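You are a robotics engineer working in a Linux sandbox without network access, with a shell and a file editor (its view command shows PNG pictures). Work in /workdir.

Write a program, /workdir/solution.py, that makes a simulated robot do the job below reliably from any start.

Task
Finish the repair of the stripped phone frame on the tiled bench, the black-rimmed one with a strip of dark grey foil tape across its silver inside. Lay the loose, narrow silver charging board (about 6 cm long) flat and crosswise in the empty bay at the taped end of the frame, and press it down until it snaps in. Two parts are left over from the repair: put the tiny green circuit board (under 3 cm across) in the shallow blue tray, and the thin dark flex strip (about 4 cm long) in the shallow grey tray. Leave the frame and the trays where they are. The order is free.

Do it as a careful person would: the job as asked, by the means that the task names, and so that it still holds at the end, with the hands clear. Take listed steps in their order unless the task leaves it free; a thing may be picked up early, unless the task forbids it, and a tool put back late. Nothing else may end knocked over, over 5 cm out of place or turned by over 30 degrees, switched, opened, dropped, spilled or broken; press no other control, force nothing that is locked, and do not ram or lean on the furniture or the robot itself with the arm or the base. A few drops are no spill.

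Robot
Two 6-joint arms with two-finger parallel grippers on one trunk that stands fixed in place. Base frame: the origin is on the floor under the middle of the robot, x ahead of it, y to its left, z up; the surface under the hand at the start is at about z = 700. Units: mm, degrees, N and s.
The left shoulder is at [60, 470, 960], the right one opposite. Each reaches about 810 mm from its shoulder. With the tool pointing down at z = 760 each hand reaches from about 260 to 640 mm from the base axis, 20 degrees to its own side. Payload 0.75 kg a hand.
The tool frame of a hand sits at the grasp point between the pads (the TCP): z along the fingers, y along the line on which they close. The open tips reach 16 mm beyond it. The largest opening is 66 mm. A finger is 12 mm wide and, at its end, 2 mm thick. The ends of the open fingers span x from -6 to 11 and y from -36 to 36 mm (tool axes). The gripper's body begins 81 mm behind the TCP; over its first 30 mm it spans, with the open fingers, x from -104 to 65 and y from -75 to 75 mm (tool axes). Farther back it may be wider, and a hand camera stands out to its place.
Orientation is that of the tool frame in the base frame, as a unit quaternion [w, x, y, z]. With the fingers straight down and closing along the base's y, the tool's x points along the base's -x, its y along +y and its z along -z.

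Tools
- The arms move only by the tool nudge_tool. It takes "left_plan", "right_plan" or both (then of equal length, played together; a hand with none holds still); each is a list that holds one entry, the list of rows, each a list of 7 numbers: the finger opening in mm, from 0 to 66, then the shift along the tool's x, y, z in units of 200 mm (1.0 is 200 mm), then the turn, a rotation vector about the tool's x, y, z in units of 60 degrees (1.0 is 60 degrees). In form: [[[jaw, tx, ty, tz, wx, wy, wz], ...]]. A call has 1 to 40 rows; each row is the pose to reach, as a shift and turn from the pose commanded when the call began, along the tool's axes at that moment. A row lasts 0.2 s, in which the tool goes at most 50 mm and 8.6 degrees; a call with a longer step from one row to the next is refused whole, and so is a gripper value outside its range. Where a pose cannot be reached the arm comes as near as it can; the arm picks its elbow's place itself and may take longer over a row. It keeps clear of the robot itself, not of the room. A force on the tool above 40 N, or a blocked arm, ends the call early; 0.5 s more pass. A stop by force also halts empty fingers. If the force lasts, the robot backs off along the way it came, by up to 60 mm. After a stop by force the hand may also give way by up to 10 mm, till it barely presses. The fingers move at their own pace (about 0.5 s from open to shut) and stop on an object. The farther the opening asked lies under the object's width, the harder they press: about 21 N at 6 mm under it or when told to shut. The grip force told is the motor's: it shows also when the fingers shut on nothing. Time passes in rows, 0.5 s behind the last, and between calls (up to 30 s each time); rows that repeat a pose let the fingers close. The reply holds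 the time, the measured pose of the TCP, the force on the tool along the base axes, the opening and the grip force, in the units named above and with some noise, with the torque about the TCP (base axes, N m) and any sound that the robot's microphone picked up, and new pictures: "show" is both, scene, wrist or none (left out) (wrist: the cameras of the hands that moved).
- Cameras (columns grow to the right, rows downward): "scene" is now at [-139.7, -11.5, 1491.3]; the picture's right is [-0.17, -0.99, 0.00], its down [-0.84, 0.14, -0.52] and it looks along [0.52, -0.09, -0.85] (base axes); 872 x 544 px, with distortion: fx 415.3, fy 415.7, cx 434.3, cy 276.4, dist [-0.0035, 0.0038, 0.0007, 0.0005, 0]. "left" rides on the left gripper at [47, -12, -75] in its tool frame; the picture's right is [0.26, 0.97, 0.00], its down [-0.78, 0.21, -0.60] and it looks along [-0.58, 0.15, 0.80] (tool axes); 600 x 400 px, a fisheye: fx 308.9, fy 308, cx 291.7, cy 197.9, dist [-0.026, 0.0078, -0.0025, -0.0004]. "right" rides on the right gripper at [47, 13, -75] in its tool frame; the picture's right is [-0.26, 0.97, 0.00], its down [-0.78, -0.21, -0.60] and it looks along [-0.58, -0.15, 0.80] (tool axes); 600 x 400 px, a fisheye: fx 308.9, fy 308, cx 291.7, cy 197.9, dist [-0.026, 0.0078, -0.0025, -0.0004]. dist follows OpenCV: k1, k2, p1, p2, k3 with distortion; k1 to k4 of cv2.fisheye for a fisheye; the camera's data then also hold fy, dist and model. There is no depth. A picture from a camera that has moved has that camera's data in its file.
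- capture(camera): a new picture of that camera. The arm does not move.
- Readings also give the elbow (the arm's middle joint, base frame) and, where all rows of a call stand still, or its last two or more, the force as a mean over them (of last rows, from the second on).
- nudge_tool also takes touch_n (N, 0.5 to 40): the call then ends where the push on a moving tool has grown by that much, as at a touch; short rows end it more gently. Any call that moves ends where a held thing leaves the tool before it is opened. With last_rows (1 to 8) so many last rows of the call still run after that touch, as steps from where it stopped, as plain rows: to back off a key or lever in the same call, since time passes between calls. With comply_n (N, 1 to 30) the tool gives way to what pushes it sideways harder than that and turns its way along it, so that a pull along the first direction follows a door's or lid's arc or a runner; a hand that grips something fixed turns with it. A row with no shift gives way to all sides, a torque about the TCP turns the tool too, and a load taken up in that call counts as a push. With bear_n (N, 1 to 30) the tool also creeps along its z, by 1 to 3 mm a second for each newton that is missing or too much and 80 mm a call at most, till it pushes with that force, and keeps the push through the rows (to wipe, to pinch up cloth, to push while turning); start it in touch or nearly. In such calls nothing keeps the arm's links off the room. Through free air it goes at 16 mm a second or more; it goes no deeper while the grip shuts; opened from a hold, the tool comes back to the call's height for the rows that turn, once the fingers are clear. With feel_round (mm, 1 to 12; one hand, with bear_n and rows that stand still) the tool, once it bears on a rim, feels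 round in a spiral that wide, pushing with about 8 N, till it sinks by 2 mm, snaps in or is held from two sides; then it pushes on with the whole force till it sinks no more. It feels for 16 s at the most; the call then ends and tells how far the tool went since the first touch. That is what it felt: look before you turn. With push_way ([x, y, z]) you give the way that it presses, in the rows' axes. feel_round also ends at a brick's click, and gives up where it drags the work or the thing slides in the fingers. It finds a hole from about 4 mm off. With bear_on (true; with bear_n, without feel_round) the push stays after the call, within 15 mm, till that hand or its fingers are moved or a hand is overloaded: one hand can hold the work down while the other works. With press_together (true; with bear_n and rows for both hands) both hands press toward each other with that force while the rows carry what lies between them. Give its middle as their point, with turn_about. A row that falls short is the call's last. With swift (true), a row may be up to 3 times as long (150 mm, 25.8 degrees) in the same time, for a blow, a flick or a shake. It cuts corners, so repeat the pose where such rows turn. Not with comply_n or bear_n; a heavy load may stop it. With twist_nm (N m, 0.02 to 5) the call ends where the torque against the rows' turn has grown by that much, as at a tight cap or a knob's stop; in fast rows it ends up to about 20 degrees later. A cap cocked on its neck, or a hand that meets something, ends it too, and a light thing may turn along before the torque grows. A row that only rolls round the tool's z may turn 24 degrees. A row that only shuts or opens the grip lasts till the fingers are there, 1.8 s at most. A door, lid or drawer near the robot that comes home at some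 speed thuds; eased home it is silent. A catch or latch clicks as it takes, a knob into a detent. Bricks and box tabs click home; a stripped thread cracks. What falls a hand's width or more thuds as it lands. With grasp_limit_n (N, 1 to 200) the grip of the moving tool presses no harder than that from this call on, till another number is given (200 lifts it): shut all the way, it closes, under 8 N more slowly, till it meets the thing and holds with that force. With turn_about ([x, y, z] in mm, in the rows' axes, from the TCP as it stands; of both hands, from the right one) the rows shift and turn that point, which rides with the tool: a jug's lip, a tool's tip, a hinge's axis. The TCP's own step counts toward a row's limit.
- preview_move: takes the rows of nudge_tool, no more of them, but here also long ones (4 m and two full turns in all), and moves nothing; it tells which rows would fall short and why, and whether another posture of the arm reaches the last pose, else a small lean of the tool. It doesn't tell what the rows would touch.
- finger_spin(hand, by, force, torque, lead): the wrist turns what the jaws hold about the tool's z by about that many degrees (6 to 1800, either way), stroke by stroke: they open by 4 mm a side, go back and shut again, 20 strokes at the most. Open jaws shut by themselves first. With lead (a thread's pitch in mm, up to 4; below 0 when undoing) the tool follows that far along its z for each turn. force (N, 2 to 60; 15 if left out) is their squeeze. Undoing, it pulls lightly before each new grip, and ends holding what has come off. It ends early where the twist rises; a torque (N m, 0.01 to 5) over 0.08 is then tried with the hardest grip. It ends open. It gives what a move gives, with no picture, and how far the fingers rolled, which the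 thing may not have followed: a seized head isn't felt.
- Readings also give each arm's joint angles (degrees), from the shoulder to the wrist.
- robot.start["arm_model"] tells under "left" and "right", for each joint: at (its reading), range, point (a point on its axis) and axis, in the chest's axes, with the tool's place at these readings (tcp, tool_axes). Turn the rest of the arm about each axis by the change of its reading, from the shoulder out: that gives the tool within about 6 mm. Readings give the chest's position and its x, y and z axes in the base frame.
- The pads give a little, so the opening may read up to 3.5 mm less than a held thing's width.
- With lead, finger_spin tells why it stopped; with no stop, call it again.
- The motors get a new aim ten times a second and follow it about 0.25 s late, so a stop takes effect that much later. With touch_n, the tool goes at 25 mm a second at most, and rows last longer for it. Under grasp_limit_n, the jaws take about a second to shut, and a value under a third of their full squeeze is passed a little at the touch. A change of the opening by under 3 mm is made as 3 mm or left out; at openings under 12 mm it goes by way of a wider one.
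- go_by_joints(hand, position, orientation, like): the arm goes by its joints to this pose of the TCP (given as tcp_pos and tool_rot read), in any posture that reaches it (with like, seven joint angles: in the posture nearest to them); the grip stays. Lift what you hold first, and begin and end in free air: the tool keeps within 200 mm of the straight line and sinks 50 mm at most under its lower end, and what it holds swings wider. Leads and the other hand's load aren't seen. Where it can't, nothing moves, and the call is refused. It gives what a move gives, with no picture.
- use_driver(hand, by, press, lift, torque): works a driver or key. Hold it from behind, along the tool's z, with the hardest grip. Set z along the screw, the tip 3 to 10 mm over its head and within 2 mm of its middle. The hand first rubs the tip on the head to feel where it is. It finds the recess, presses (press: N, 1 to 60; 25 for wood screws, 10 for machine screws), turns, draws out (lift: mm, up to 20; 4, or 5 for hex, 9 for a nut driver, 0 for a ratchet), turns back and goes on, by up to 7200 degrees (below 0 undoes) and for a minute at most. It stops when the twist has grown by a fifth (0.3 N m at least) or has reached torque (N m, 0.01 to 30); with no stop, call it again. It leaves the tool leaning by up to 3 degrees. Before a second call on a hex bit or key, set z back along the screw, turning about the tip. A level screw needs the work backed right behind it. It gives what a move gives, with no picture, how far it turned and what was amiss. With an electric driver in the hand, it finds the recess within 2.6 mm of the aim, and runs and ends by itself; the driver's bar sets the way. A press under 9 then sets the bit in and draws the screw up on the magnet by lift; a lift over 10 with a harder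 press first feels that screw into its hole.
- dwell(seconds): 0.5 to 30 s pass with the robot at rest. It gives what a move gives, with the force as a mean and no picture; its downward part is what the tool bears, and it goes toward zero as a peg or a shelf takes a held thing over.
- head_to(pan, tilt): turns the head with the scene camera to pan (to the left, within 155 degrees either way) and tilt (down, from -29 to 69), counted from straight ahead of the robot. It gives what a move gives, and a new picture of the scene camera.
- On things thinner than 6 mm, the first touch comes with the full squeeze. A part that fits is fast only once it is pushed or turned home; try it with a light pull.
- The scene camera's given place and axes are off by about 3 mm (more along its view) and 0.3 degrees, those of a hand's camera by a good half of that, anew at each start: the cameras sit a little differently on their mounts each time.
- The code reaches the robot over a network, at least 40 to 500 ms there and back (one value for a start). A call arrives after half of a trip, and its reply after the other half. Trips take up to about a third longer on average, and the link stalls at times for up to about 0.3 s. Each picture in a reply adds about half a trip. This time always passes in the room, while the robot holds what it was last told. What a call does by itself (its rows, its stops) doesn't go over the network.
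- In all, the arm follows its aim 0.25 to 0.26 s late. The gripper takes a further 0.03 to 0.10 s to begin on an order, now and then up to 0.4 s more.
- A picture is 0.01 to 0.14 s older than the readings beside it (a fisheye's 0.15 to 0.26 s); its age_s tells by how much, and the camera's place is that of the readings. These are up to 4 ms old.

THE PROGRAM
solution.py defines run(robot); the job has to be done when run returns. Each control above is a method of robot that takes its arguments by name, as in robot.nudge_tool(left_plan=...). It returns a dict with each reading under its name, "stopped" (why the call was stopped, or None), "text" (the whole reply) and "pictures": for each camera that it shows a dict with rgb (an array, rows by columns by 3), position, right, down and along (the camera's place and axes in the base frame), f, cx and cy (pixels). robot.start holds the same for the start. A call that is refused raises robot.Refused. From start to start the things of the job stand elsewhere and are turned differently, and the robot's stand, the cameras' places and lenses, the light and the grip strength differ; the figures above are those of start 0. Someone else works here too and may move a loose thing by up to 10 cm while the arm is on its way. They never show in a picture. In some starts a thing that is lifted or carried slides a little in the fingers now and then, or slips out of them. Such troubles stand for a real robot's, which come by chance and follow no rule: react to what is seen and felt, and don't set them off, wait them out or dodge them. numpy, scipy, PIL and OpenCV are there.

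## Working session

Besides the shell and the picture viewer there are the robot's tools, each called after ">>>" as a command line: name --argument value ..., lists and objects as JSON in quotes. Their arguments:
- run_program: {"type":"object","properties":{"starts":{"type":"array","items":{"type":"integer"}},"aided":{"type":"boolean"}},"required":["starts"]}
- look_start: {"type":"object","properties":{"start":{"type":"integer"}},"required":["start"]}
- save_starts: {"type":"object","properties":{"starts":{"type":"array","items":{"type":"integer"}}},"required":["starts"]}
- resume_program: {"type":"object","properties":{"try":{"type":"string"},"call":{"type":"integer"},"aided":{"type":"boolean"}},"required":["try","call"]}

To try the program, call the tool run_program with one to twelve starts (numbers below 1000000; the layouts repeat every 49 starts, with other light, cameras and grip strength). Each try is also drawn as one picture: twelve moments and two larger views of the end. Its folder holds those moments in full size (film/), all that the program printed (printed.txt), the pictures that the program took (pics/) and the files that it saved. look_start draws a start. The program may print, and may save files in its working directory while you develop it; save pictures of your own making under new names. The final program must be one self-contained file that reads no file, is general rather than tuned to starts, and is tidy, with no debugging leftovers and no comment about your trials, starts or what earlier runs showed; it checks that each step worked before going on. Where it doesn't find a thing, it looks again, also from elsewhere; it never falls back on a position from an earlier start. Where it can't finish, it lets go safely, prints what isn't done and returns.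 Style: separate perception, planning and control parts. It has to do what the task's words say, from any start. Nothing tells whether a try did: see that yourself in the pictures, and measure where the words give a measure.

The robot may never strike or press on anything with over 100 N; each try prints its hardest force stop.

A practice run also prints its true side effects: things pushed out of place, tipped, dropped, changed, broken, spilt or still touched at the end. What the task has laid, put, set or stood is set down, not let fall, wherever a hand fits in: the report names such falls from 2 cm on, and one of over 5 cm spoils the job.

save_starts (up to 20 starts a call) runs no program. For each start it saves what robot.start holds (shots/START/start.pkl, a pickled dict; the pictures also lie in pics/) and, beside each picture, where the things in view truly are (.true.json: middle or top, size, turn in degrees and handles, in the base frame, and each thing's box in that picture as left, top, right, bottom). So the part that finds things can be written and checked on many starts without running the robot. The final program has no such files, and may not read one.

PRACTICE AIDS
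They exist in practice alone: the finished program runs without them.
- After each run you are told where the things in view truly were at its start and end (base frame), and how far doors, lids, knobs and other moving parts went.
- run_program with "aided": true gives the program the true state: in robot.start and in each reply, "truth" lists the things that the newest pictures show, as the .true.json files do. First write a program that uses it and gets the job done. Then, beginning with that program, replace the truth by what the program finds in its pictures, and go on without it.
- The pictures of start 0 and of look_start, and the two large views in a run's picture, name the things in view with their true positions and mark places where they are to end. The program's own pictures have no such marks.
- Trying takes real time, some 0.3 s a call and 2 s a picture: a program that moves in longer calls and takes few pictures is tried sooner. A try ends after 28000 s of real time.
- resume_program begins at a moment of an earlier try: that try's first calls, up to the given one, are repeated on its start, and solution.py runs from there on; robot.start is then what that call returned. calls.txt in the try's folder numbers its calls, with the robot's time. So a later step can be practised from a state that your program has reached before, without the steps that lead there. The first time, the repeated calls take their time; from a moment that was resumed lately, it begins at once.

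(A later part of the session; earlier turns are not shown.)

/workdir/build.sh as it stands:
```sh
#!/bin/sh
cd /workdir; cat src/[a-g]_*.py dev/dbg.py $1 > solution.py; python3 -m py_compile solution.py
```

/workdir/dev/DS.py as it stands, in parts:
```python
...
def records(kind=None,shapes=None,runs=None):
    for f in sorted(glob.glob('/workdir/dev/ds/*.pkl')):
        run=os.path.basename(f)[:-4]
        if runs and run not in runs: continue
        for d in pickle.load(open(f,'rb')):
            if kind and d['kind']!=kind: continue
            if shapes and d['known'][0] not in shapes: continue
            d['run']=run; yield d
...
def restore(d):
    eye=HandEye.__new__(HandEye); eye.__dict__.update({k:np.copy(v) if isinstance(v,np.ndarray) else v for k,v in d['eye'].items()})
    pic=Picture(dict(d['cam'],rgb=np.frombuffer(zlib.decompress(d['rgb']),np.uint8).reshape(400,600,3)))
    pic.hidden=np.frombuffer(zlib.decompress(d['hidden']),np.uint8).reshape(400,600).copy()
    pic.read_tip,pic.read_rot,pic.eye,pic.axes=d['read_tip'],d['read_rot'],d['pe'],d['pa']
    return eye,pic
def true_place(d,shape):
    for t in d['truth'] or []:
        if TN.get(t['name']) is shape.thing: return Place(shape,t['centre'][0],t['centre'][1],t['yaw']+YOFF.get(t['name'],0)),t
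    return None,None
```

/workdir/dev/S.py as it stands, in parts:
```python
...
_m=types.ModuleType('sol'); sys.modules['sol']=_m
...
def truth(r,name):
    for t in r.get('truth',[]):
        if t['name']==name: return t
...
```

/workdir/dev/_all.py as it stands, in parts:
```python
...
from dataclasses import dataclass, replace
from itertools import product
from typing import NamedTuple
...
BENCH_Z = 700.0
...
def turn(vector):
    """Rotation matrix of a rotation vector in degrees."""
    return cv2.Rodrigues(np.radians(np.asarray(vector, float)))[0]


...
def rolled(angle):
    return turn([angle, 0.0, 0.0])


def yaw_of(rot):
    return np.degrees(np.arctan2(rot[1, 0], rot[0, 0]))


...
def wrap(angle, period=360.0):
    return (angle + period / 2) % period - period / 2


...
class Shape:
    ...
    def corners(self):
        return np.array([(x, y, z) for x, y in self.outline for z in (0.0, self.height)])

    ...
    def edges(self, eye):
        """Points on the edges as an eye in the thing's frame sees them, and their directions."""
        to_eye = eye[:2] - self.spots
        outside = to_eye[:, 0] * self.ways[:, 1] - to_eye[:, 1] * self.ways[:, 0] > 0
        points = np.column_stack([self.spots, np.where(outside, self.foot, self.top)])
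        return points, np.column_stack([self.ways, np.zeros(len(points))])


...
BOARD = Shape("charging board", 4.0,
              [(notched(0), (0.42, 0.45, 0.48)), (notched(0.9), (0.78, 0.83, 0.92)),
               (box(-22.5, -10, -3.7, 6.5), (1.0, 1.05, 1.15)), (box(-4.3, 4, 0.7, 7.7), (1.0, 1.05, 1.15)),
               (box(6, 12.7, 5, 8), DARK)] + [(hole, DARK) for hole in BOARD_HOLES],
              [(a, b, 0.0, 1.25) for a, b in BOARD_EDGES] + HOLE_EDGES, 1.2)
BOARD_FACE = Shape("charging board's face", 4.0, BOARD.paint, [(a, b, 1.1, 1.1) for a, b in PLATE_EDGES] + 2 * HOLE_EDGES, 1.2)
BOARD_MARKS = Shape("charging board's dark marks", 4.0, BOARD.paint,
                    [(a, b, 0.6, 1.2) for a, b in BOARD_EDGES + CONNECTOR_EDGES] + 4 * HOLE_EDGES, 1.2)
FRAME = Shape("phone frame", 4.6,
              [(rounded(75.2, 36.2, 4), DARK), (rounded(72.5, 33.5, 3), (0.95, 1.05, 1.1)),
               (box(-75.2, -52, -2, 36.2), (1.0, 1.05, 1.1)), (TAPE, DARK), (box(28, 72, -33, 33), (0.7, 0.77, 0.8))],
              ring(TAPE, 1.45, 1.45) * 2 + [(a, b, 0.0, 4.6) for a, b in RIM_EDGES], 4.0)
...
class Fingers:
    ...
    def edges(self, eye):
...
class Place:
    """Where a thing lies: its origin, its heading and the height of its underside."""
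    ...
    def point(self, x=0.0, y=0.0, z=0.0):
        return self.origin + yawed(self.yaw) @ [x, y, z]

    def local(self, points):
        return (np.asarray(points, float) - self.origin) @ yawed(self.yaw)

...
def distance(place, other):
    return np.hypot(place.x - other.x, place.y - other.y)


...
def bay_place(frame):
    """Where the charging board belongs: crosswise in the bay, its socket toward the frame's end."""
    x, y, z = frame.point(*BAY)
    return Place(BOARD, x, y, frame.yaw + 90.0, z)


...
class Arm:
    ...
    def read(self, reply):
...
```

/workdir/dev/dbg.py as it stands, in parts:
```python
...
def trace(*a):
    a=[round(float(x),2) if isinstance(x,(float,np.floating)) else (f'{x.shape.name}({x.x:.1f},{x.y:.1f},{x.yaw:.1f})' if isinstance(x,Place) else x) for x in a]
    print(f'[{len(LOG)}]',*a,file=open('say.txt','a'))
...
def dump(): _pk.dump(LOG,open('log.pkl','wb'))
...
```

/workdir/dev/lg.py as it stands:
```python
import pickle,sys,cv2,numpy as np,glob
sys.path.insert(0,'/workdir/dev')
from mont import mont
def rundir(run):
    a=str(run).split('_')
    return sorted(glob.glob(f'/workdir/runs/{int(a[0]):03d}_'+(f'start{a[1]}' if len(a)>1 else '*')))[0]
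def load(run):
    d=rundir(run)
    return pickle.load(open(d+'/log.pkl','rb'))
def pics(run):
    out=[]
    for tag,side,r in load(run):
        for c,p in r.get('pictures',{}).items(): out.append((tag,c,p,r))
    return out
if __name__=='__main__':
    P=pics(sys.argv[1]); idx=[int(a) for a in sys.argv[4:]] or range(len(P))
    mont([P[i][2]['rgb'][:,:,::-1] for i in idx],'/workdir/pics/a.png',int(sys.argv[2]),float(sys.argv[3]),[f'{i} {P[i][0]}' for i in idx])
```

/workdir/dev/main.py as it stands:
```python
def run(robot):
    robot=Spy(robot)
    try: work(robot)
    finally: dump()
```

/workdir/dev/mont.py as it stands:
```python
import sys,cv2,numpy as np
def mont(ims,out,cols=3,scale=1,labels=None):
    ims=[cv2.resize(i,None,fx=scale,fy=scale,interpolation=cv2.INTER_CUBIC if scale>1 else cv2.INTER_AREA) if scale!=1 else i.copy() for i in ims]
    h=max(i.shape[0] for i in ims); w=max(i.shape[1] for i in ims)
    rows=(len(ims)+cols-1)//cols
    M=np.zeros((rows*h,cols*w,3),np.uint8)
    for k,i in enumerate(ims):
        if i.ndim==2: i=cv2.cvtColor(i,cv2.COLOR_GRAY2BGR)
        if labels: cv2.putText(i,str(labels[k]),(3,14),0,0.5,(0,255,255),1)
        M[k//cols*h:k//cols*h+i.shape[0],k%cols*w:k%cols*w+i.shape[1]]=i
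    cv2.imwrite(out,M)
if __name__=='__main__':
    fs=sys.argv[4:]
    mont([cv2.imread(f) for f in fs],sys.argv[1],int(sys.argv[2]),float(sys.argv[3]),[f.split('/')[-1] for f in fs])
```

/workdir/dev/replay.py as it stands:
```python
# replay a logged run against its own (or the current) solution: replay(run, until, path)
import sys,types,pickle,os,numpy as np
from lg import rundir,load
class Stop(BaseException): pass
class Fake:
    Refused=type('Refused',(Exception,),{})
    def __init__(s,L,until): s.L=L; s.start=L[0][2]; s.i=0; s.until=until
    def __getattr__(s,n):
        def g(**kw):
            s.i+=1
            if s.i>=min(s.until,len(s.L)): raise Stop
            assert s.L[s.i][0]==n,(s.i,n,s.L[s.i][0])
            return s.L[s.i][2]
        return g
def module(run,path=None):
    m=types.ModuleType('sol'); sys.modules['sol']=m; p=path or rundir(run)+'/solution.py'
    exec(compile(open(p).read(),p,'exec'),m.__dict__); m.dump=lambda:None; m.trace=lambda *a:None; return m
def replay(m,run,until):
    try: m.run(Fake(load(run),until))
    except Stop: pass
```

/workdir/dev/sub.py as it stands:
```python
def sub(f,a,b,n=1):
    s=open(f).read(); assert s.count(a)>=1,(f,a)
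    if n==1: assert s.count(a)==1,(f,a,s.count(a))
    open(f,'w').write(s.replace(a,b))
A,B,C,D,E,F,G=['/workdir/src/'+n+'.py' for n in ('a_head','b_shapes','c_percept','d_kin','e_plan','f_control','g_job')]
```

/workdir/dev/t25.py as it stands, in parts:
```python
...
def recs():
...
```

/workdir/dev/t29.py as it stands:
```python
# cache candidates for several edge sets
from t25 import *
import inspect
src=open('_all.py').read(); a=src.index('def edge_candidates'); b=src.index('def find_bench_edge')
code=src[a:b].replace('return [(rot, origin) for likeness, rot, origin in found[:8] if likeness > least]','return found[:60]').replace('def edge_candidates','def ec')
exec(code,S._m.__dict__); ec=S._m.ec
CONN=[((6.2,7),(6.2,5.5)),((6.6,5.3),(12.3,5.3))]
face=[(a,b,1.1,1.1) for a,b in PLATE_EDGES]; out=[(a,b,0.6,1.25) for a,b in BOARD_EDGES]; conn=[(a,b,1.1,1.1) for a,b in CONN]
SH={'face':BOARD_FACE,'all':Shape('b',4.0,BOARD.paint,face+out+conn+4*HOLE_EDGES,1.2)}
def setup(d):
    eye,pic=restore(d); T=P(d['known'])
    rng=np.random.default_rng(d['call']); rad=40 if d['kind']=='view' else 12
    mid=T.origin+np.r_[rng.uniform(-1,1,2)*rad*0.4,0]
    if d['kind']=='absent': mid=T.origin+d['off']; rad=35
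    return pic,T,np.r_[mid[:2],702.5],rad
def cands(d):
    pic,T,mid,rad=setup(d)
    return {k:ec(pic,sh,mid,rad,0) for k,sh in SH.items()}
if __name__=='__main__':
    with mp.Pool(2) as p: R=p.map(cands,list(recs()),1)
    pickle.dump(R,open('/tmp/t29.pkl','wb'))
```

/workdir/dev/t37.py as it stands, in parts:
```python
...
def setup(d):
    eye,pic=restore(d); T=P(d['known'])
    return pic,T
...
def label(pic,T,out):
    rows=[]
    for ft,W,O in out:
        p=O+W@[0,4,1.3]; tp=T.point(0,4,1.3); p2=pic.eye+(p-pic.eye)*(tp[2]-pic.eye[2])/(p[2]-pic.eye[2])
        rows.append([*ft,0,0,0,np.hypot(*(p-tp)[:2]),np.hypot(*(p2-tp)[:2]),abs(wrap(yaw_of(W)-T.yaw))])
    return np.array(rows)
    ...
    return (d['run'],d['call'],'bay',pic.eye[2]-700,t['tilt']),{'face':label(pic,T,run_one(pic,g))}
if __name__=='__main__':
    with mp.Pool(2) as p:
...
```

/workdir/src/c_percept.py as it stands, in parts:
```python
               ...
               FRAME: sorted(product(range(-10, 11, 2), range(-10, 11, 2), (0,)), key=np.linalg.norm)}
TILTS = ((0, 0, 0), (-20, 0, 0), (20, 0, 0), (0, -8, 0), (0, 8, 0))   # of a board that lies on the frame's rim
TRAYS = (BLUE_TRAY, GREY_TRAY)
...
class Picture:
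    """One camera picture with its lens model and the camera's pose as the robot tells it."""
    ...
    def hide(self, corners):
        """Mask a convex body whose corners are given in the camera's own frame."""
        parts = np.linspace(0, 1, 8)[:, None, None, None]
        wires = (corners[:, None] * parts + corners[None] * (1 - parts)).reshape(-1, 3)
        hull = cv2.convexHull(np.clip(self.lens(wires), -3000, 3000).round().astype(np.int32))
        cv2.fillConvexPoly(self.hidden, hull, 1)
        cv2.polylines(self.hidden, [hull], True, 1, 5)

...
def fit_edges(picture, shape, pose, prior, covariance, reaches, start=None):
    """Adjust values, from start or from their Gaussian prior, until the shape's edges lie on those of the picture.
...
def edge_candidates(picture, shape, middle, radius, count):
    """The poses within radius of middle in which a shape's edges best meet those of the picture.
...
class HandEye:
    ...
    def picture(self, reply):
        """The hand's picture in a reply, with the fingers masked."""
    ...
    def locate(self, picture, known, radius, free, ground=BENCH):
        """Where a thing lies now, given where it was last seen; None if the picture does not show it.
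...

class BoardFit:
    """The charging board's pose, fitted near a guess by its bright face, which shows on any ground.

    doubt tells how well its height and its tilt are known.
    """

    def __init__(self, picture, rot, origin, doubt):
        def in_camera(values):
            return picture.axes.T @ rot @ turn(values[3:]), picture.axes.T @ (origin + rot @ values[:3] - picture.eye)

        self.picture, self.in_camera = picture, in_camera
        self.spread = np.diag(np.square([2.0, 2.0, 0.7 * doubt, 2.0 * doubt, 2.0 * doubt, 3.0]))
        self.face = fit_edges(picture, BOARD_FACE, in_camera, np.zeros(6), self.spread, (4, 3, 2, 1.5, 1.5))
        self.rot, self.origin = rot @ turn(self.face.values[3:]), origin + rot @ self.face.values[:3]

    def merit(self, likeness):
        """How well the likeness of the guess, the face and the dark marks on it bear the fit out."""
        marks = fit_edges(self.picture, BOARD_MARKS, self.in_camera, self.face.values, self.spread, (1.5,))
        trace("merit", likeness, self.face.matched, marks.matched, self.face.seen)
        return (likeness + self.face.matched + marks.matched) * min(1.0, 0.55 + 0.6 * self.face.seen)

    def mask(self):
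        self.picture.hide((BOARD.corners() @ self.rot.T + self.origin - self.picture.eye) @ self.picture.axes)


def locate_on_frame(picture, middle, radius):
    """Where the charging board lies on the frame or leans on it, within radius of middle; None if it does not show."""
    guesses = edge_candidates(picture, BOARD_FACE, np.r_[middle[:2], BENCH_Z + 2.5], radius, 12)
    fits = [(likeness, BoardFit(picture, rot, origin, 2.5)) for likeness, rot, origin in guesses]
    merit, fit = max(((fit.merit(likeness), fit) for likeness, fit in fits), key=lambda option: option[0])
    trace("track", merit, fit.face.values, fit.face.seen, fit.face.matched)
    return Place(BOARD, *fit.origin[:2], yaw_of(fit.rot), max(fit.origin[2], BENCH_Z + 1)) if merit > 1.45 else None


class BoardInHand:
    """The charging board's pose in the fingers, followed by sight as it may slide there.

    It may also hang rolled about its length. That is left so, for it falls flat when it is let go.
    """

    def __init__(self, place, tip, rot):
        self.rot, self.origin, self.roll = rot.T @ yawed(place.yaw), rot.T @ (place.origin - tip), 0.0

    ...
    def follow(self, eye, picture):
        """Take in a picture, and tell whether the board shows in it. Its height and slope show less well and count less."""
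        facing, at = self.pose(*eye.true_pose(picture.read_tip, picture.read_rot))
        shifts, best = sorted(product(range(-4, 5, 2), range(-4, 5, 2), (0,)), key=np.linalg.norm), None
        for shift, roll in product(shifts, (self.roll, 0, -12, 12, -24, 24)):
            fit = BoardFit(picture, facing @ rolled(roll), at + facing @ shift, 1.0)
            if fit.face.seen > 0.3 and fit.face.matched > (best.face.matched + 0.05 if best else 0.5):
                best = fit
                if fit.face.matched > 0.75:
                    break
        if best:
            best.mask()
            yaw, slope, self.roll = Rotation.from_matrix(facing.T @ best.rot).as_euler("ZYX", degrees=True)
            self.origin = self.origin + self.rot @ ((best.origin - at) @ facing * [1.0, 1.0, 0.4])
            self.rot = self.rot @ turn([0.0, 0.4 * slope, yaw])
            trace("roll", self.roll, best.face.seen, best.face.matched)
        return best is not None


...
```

View /tmp/v.png

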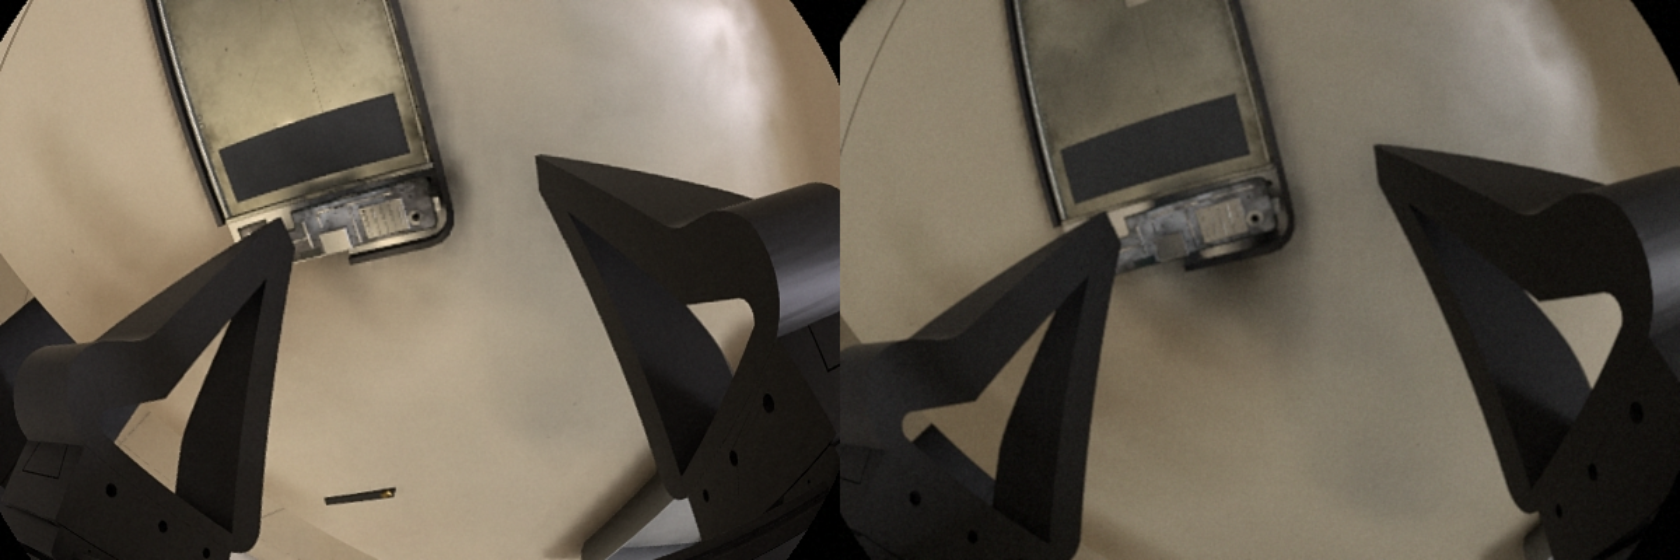

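```bash
cd /workdir/dev; cat > t39.py <<'E'
from replay import *
run,until=sys.argv[1],int(sys.argv[2])
m=module(run); lof=m.locate_on_frame; out=[]; L=load(run); F=Fake(L,until)
def l2(picture,middle,radius):
    t=m.truth(L[F.i][2],'charging board'); out.append((F.i+1,{k:(v.copy() if hasattr(v,'copy') else v) for k,v in picture.__dict__.items()},middle,radius,t)); return lof(picture,middle,radius)
m.locate_on_frame=l2
try: m.run(F)
except Stop: pass
pickle.dump(out,open(f'/tmp/lof_{run}.pkl','wb')); print(len(out))
E
cat > t40.py <<'E'
from S import *
import S
last=[]; S._m.trace=lambda *a: last.append(a)
for i,d,mid,rad,t in pickle.load(open(f'/tmp/lof_{sys.argv[1]}.pkl','rb')):
    pic=Picture.__new__(Picture); pic.__dict__.update(d); last.clear()
    q=locate_on_frame(pic,mid,rad); tk=[a for a in last if a[0]=='track'][0]
    print(i,mid[:2].round(),rad,round(tk[1],2),q and (round(q.x),round(q.y),round(q.yaw)),t and (t['centre'],t['yaw']+90,t['tilt']),[a[1][:2] for a in last if a[0]=='edge likeness'][0])
E
python3 t39.py 46_25 66; python3 t40.py 46_25
```

```text
10
32 [477. 130.] 50 1.2 None ([479.0, 135.0, 706.0], -2.0, 30) [(0.43, 491, 114, 0), (0.43, 485, 114, 2)]
34 [486. 113.] 50 1.34 None ([479.0, 135.0, 706.0], -2.0, 30) [(0.45, 480, 132, 0), (0.41, 515, 76, 90)]
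36 [480. 132.] 50 1.34 None ([479.0, 135.0, 706.0], -2.0, 30) [(0.48, 478, 114, 180), (0.47, 484, 114, 2)]
52 [486. 114.] 25 1.05 None ([479.0, 135.0, 706.0], -1.0, 28) [(0.42, 478, 104, 2), (0.41, 487, 105, -2)]
54 [486. 114.] 50 1.41 None ([479.0, 135.0, 706.0], -1.0, 28) [(0.43, 481, 133, 2), (0.39, 485, 110, 4)]
56 [481. 133.] 50 1.51 (480, 129, 0) ([479.0, 135.0, 706.0], -1.0, 28) [(0.45, 481, 114, -178), (0.45, 479, 114, 180)]
58 [480. 129.] 40 1.07 None ([479.0, 135.0, 706.0], -1.0, 28) [(0.42, 495, 106, 0), (0.41, 494, 106, 2)]
60 [480. 129.] 50 1.35 None ([479.0, 135.0, 706.0], -1.0, 28) [(0.43, 483, 116, -178), (0.42, 481, 116, 180)]
62 [489. 115.] 50 1.45 None ([479.0, 135.0, 706.0], -1.0, 28) [(0.4, 482, 133, 2), (0.39, 484, 110, 2)]
64 [482. 133.] 50 1.56 (481, 130, 3) ([479.0, 135.0, 706.0], -1.0, 28) [(0.49, 481, 131, 4), (0.47, 479, 131, 0)]
```

```bash
cd /workdir/dev; cat > t41.py <<'E'
from S import *
import S
last=[]; S._m.trace=lambda *a: last.append(a)
S._m.TILTS=((0,0,0),(-15,0,0),(15,0,0),(-30,0,0),(30,0,0))
ims=[]
for i,d,mid,rad,t in pickle.load(open(f'/tmp/lof_{sys.argv[1]}.pkl','rb'))[1::2]+[pickle.load(open(f'/tmp/lof_{sys.argv[1]}.pkl','rb'))[6]]:
    pic=Picture.__new__(Picture); pic.__dict__.update(d); last.clear(); print(i)
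    for sh in (BOARD_FACE,BOARD_MARKS):
        rows=[]
        for like,rot,origin in edge_candidates(pic,sh,np.r_[480,125,703.5],20,8):
            def cam(v): return pic.axes.T@rot@turn(v[3:]),pic.axes.T@(origin+rot@v[:3]-pic.eye)
            sp=np.diag(np.square([2,2,1.75,5,5,3.])); f=fit_edges(pic,sh,cam,np.zeros(6),sp,(4,3,2,1.5,1.5))
            g=fit_edges(pic,BOARD_MARKS if sh is BOARD_FACE else BOARD_FACE,cam,f.values,sp,(1.5,))
            R=rot@turn(f.values[3:]); rows.append([like+f.matched+g.matched,like,f.matched,g.matched,*(origin+rot@f.values[:3]),*Rotation.from_matrix(R).as_euler('ZYX',degrees=True)])
        rows=np.array(rows); print('  ',sh.name[-5:],rows[rows[:,0].argmax()],rows[:,0].argmax())
E
python3 t41.py 46_25
```

```text
34
    face [  1.33   0.4    0.5    0.43 479.78 131.93 702.72   0.73  -0.41  19.79] 1
   marks [  1.99   0.54   0.88   0.57 479.   131.77 707.05   0.96  -2.18 -25.4 ] 0
52
    face [  0.97   0.42   0.39   0.16 485.17 105.15 703.7    1.78   0.3   24.07] 0
   marks [  1.13   0.44   0.48   0.2  476.65 129.02 702.89   1.01  -1.26 -22.7 ] 1
56
    face [  1.49   0.44   0.6    0.45 480.09 130.64 703.5    2.11   0.06   5.83] 7
   marks [  2.16   0.65   0.87   0.64 479.73 130.7  705.71   2.1   -1.37 -27.83] 0
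60
    face [  1.53   0.45   0.63   0.45 482.47 133.55 702.53   2.32  -1.79  10.75] 0
   marks [  2.11   0.58   0.87   0.66 481.31 133.76 706.88   2.09  -1.9  -25.49] 0
64
    face [   1.29    0.47    0.49    0.33  480.58  115.13  706.78 -176.83    3.86   16.5 ] 0
   marks [  2.11   0.64   0.88   0.59 479.7  130.78 705.73   2.19  -1.9  -26.32] 0
58
    face [  1.82   0.41   0.71   0.7  481.4  129.65 707.75   2.67  -1.94 -27.47] 5
   marks [  1.68   0.41   0.69   0.57 481.34 129.31 708.61   2.6   -1.87 -25.3 ] 6
```

```bash
cd /workdir/dev; python3 - <<'E'
from sub import *
s=open(C).read(); a=s.index('class BoardFit'); b=s.index('class BoardInHand')
s=s[:a]+'''class BoardFit:
    """The charging board's pose, fitted near a guess by one set of its edges.

    doubt tells how well its height and its tilt are known.
    """

    def __init__(self, picture, shape, rot, origin, doubt):
        def in_camera(values):
            return picture.axes.T @ rot @ turn(values[3:]), picture.axes.T @ (origin + rot @ values[:3] - picture.eye)

        self.picture, self.in_camera = picture, in_camera
        self.spread = np.diag(np.square([2.0, 2.0, 0.7 * doubt, 2.0 * doubt, 2.0 * doubt, 3.0]))
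        fit = fit_edges(picture, shape, in_camera, np.zeros(6), self.spread, (4, 3, 2, 1.5, 1.5))
        self.values, self.seen, self.matched = fit.values, fit.seen, fit.matched
        self.rot, self.origin = rot @ turn(fit.values[3:]), origin + rot @ fit.values[:3]

    def merit(self, likeness, other):
        """How well the likeness of the guess, the fitted edges and another set of edges bear the pose out."""
        check = fit_edges(self.picture, other, self.in_camera, self.values, self.spread, (1.5,))
        trace("merit", likeness, self.matched, check.matched, self.seen)
        return (likeness + self.matched + check.matched) * min(1.0, 0.55 + 0.6 * self.seen)

    def mask(self):
        self.picture.hide((BOARD.corners() @ self.rot.T + self.origin - self.picture.eye) @ self.picture.axes)


def locate_on_frame(picture, middle, radius):
    """Where the charging board lies on the frame or leans on it, within radius of middle; None if it does not show.

    It is sought by its bright face and then, as it may be turned from the light, by its dark marks.
    """
    top, best = 1.45, None
    for shape, other in permutations((BOARD_FACE, BOARD_MARKS)):
        if top < 1.75:
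            for likeness, rot, origin in edge_candidates(picture, shape, np.r_[middle[:2], BENCH_Z + 3], radius, 12):
                fit = BoardFit(picture, shape, rot, origin, 2.5)
                if (merit := fit.merit(likeness, other)) > top:
                    top, best = merit, fit
    trace("track", top, best and (best.values, best.seen, best.matched))
    return best and Place(BOARD, *best.origin[:2], yaw_of(best.rot), max(best.origin[2], BENCH_Z + 1))


'''+s[b:]
s=s.replace('BoardFit(picture, facing @ rolled(roll)','BoardFit(picture, BOARD_FACE, facing @ rolled(roll)').replace('fit.face.','fit.').replace('best.face.','best.')
open(C,'w').write(s)
sub(C,"TILTS = ((0, 0, 0), (-20, 0, 0), (20, 0, 0), (0, -8, 0), (0, 8, 0))   # of a board that lies on the frame's rim","TILTS = [(roll, 0, 0) for roll in (0, -14, 14, -28, 28)] + [(0, -9, 0), (0, 9, 0)]   # of a board on the frame's rim")
sub(A,"from itertools import product","from itertools import permutations, product")
E
cat > t42.py <<'E'
from t37 import *
from t29 import setup
def both(pic,T,mid,rad):
    res={}
    for k,sh,ot in (('face',BOARD_FACE,BOARD_MARKS),('marks',BOARD_MARKS,BOARD_FACE)):
        out=[]
        for like,rot,origin in edge_candidates(pic,sh,np.r_[mid[:2],703.],rad,12):
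            last.clear(); f=BoardFit(pic,sh,rot,origin,2.5); f.merit(like,ot); out.append((last[-1][1:],f.rot,f.origin))
        res[k]=label(pic,T,out)
    return res
def a(d):
    pic,T,mid,rad=setup(d)
    return (d['run'],d['call'],d['kind'],pic.eye[2]-700,true_place(d,BOARD)[1]['tilt']),both(pic,T,mid,rad)
def b(d):
    eye,pic=restore(d); known=P(d['known'])
    T,t=true_place(d,BOARD); fr=true_place(d,FRAME)[0]
    if not T or not fr or distance(bay_place(fr),T)>10: return
    f=eye.locate(pic,known,25,lambda p:abs(wrap(p.yaw-known.yaw))<60)
    if not f: return
    T=Place(BOARD,*f.point(*fr.local(T.origin)[:2])[:2],T.yaw-fr.yaw+f.yaw,t['centre'][2]-2.3)
    return (d['run'],d['call'],'bay',pic.eye[2]-700,t['tilt']),both(pic,T,bay_place(f).origin,25)
if __name__=='__main__':
    with mp.Pool(2) as p:
        R=p.map(a,list(recs()),1)
        R+=[r for r in p.map(b,[d for d in records('locate',['FRAME']) if d['radius']==25],1) if r]
    pickle.dump(R,open('/tmp/t42.pkl','wb'))
E
nohup python3 t42.py > /tmp/t42.out 2>&1 &
cd ..; ./build.sh dev/main.py
```

```text
(no output)
```

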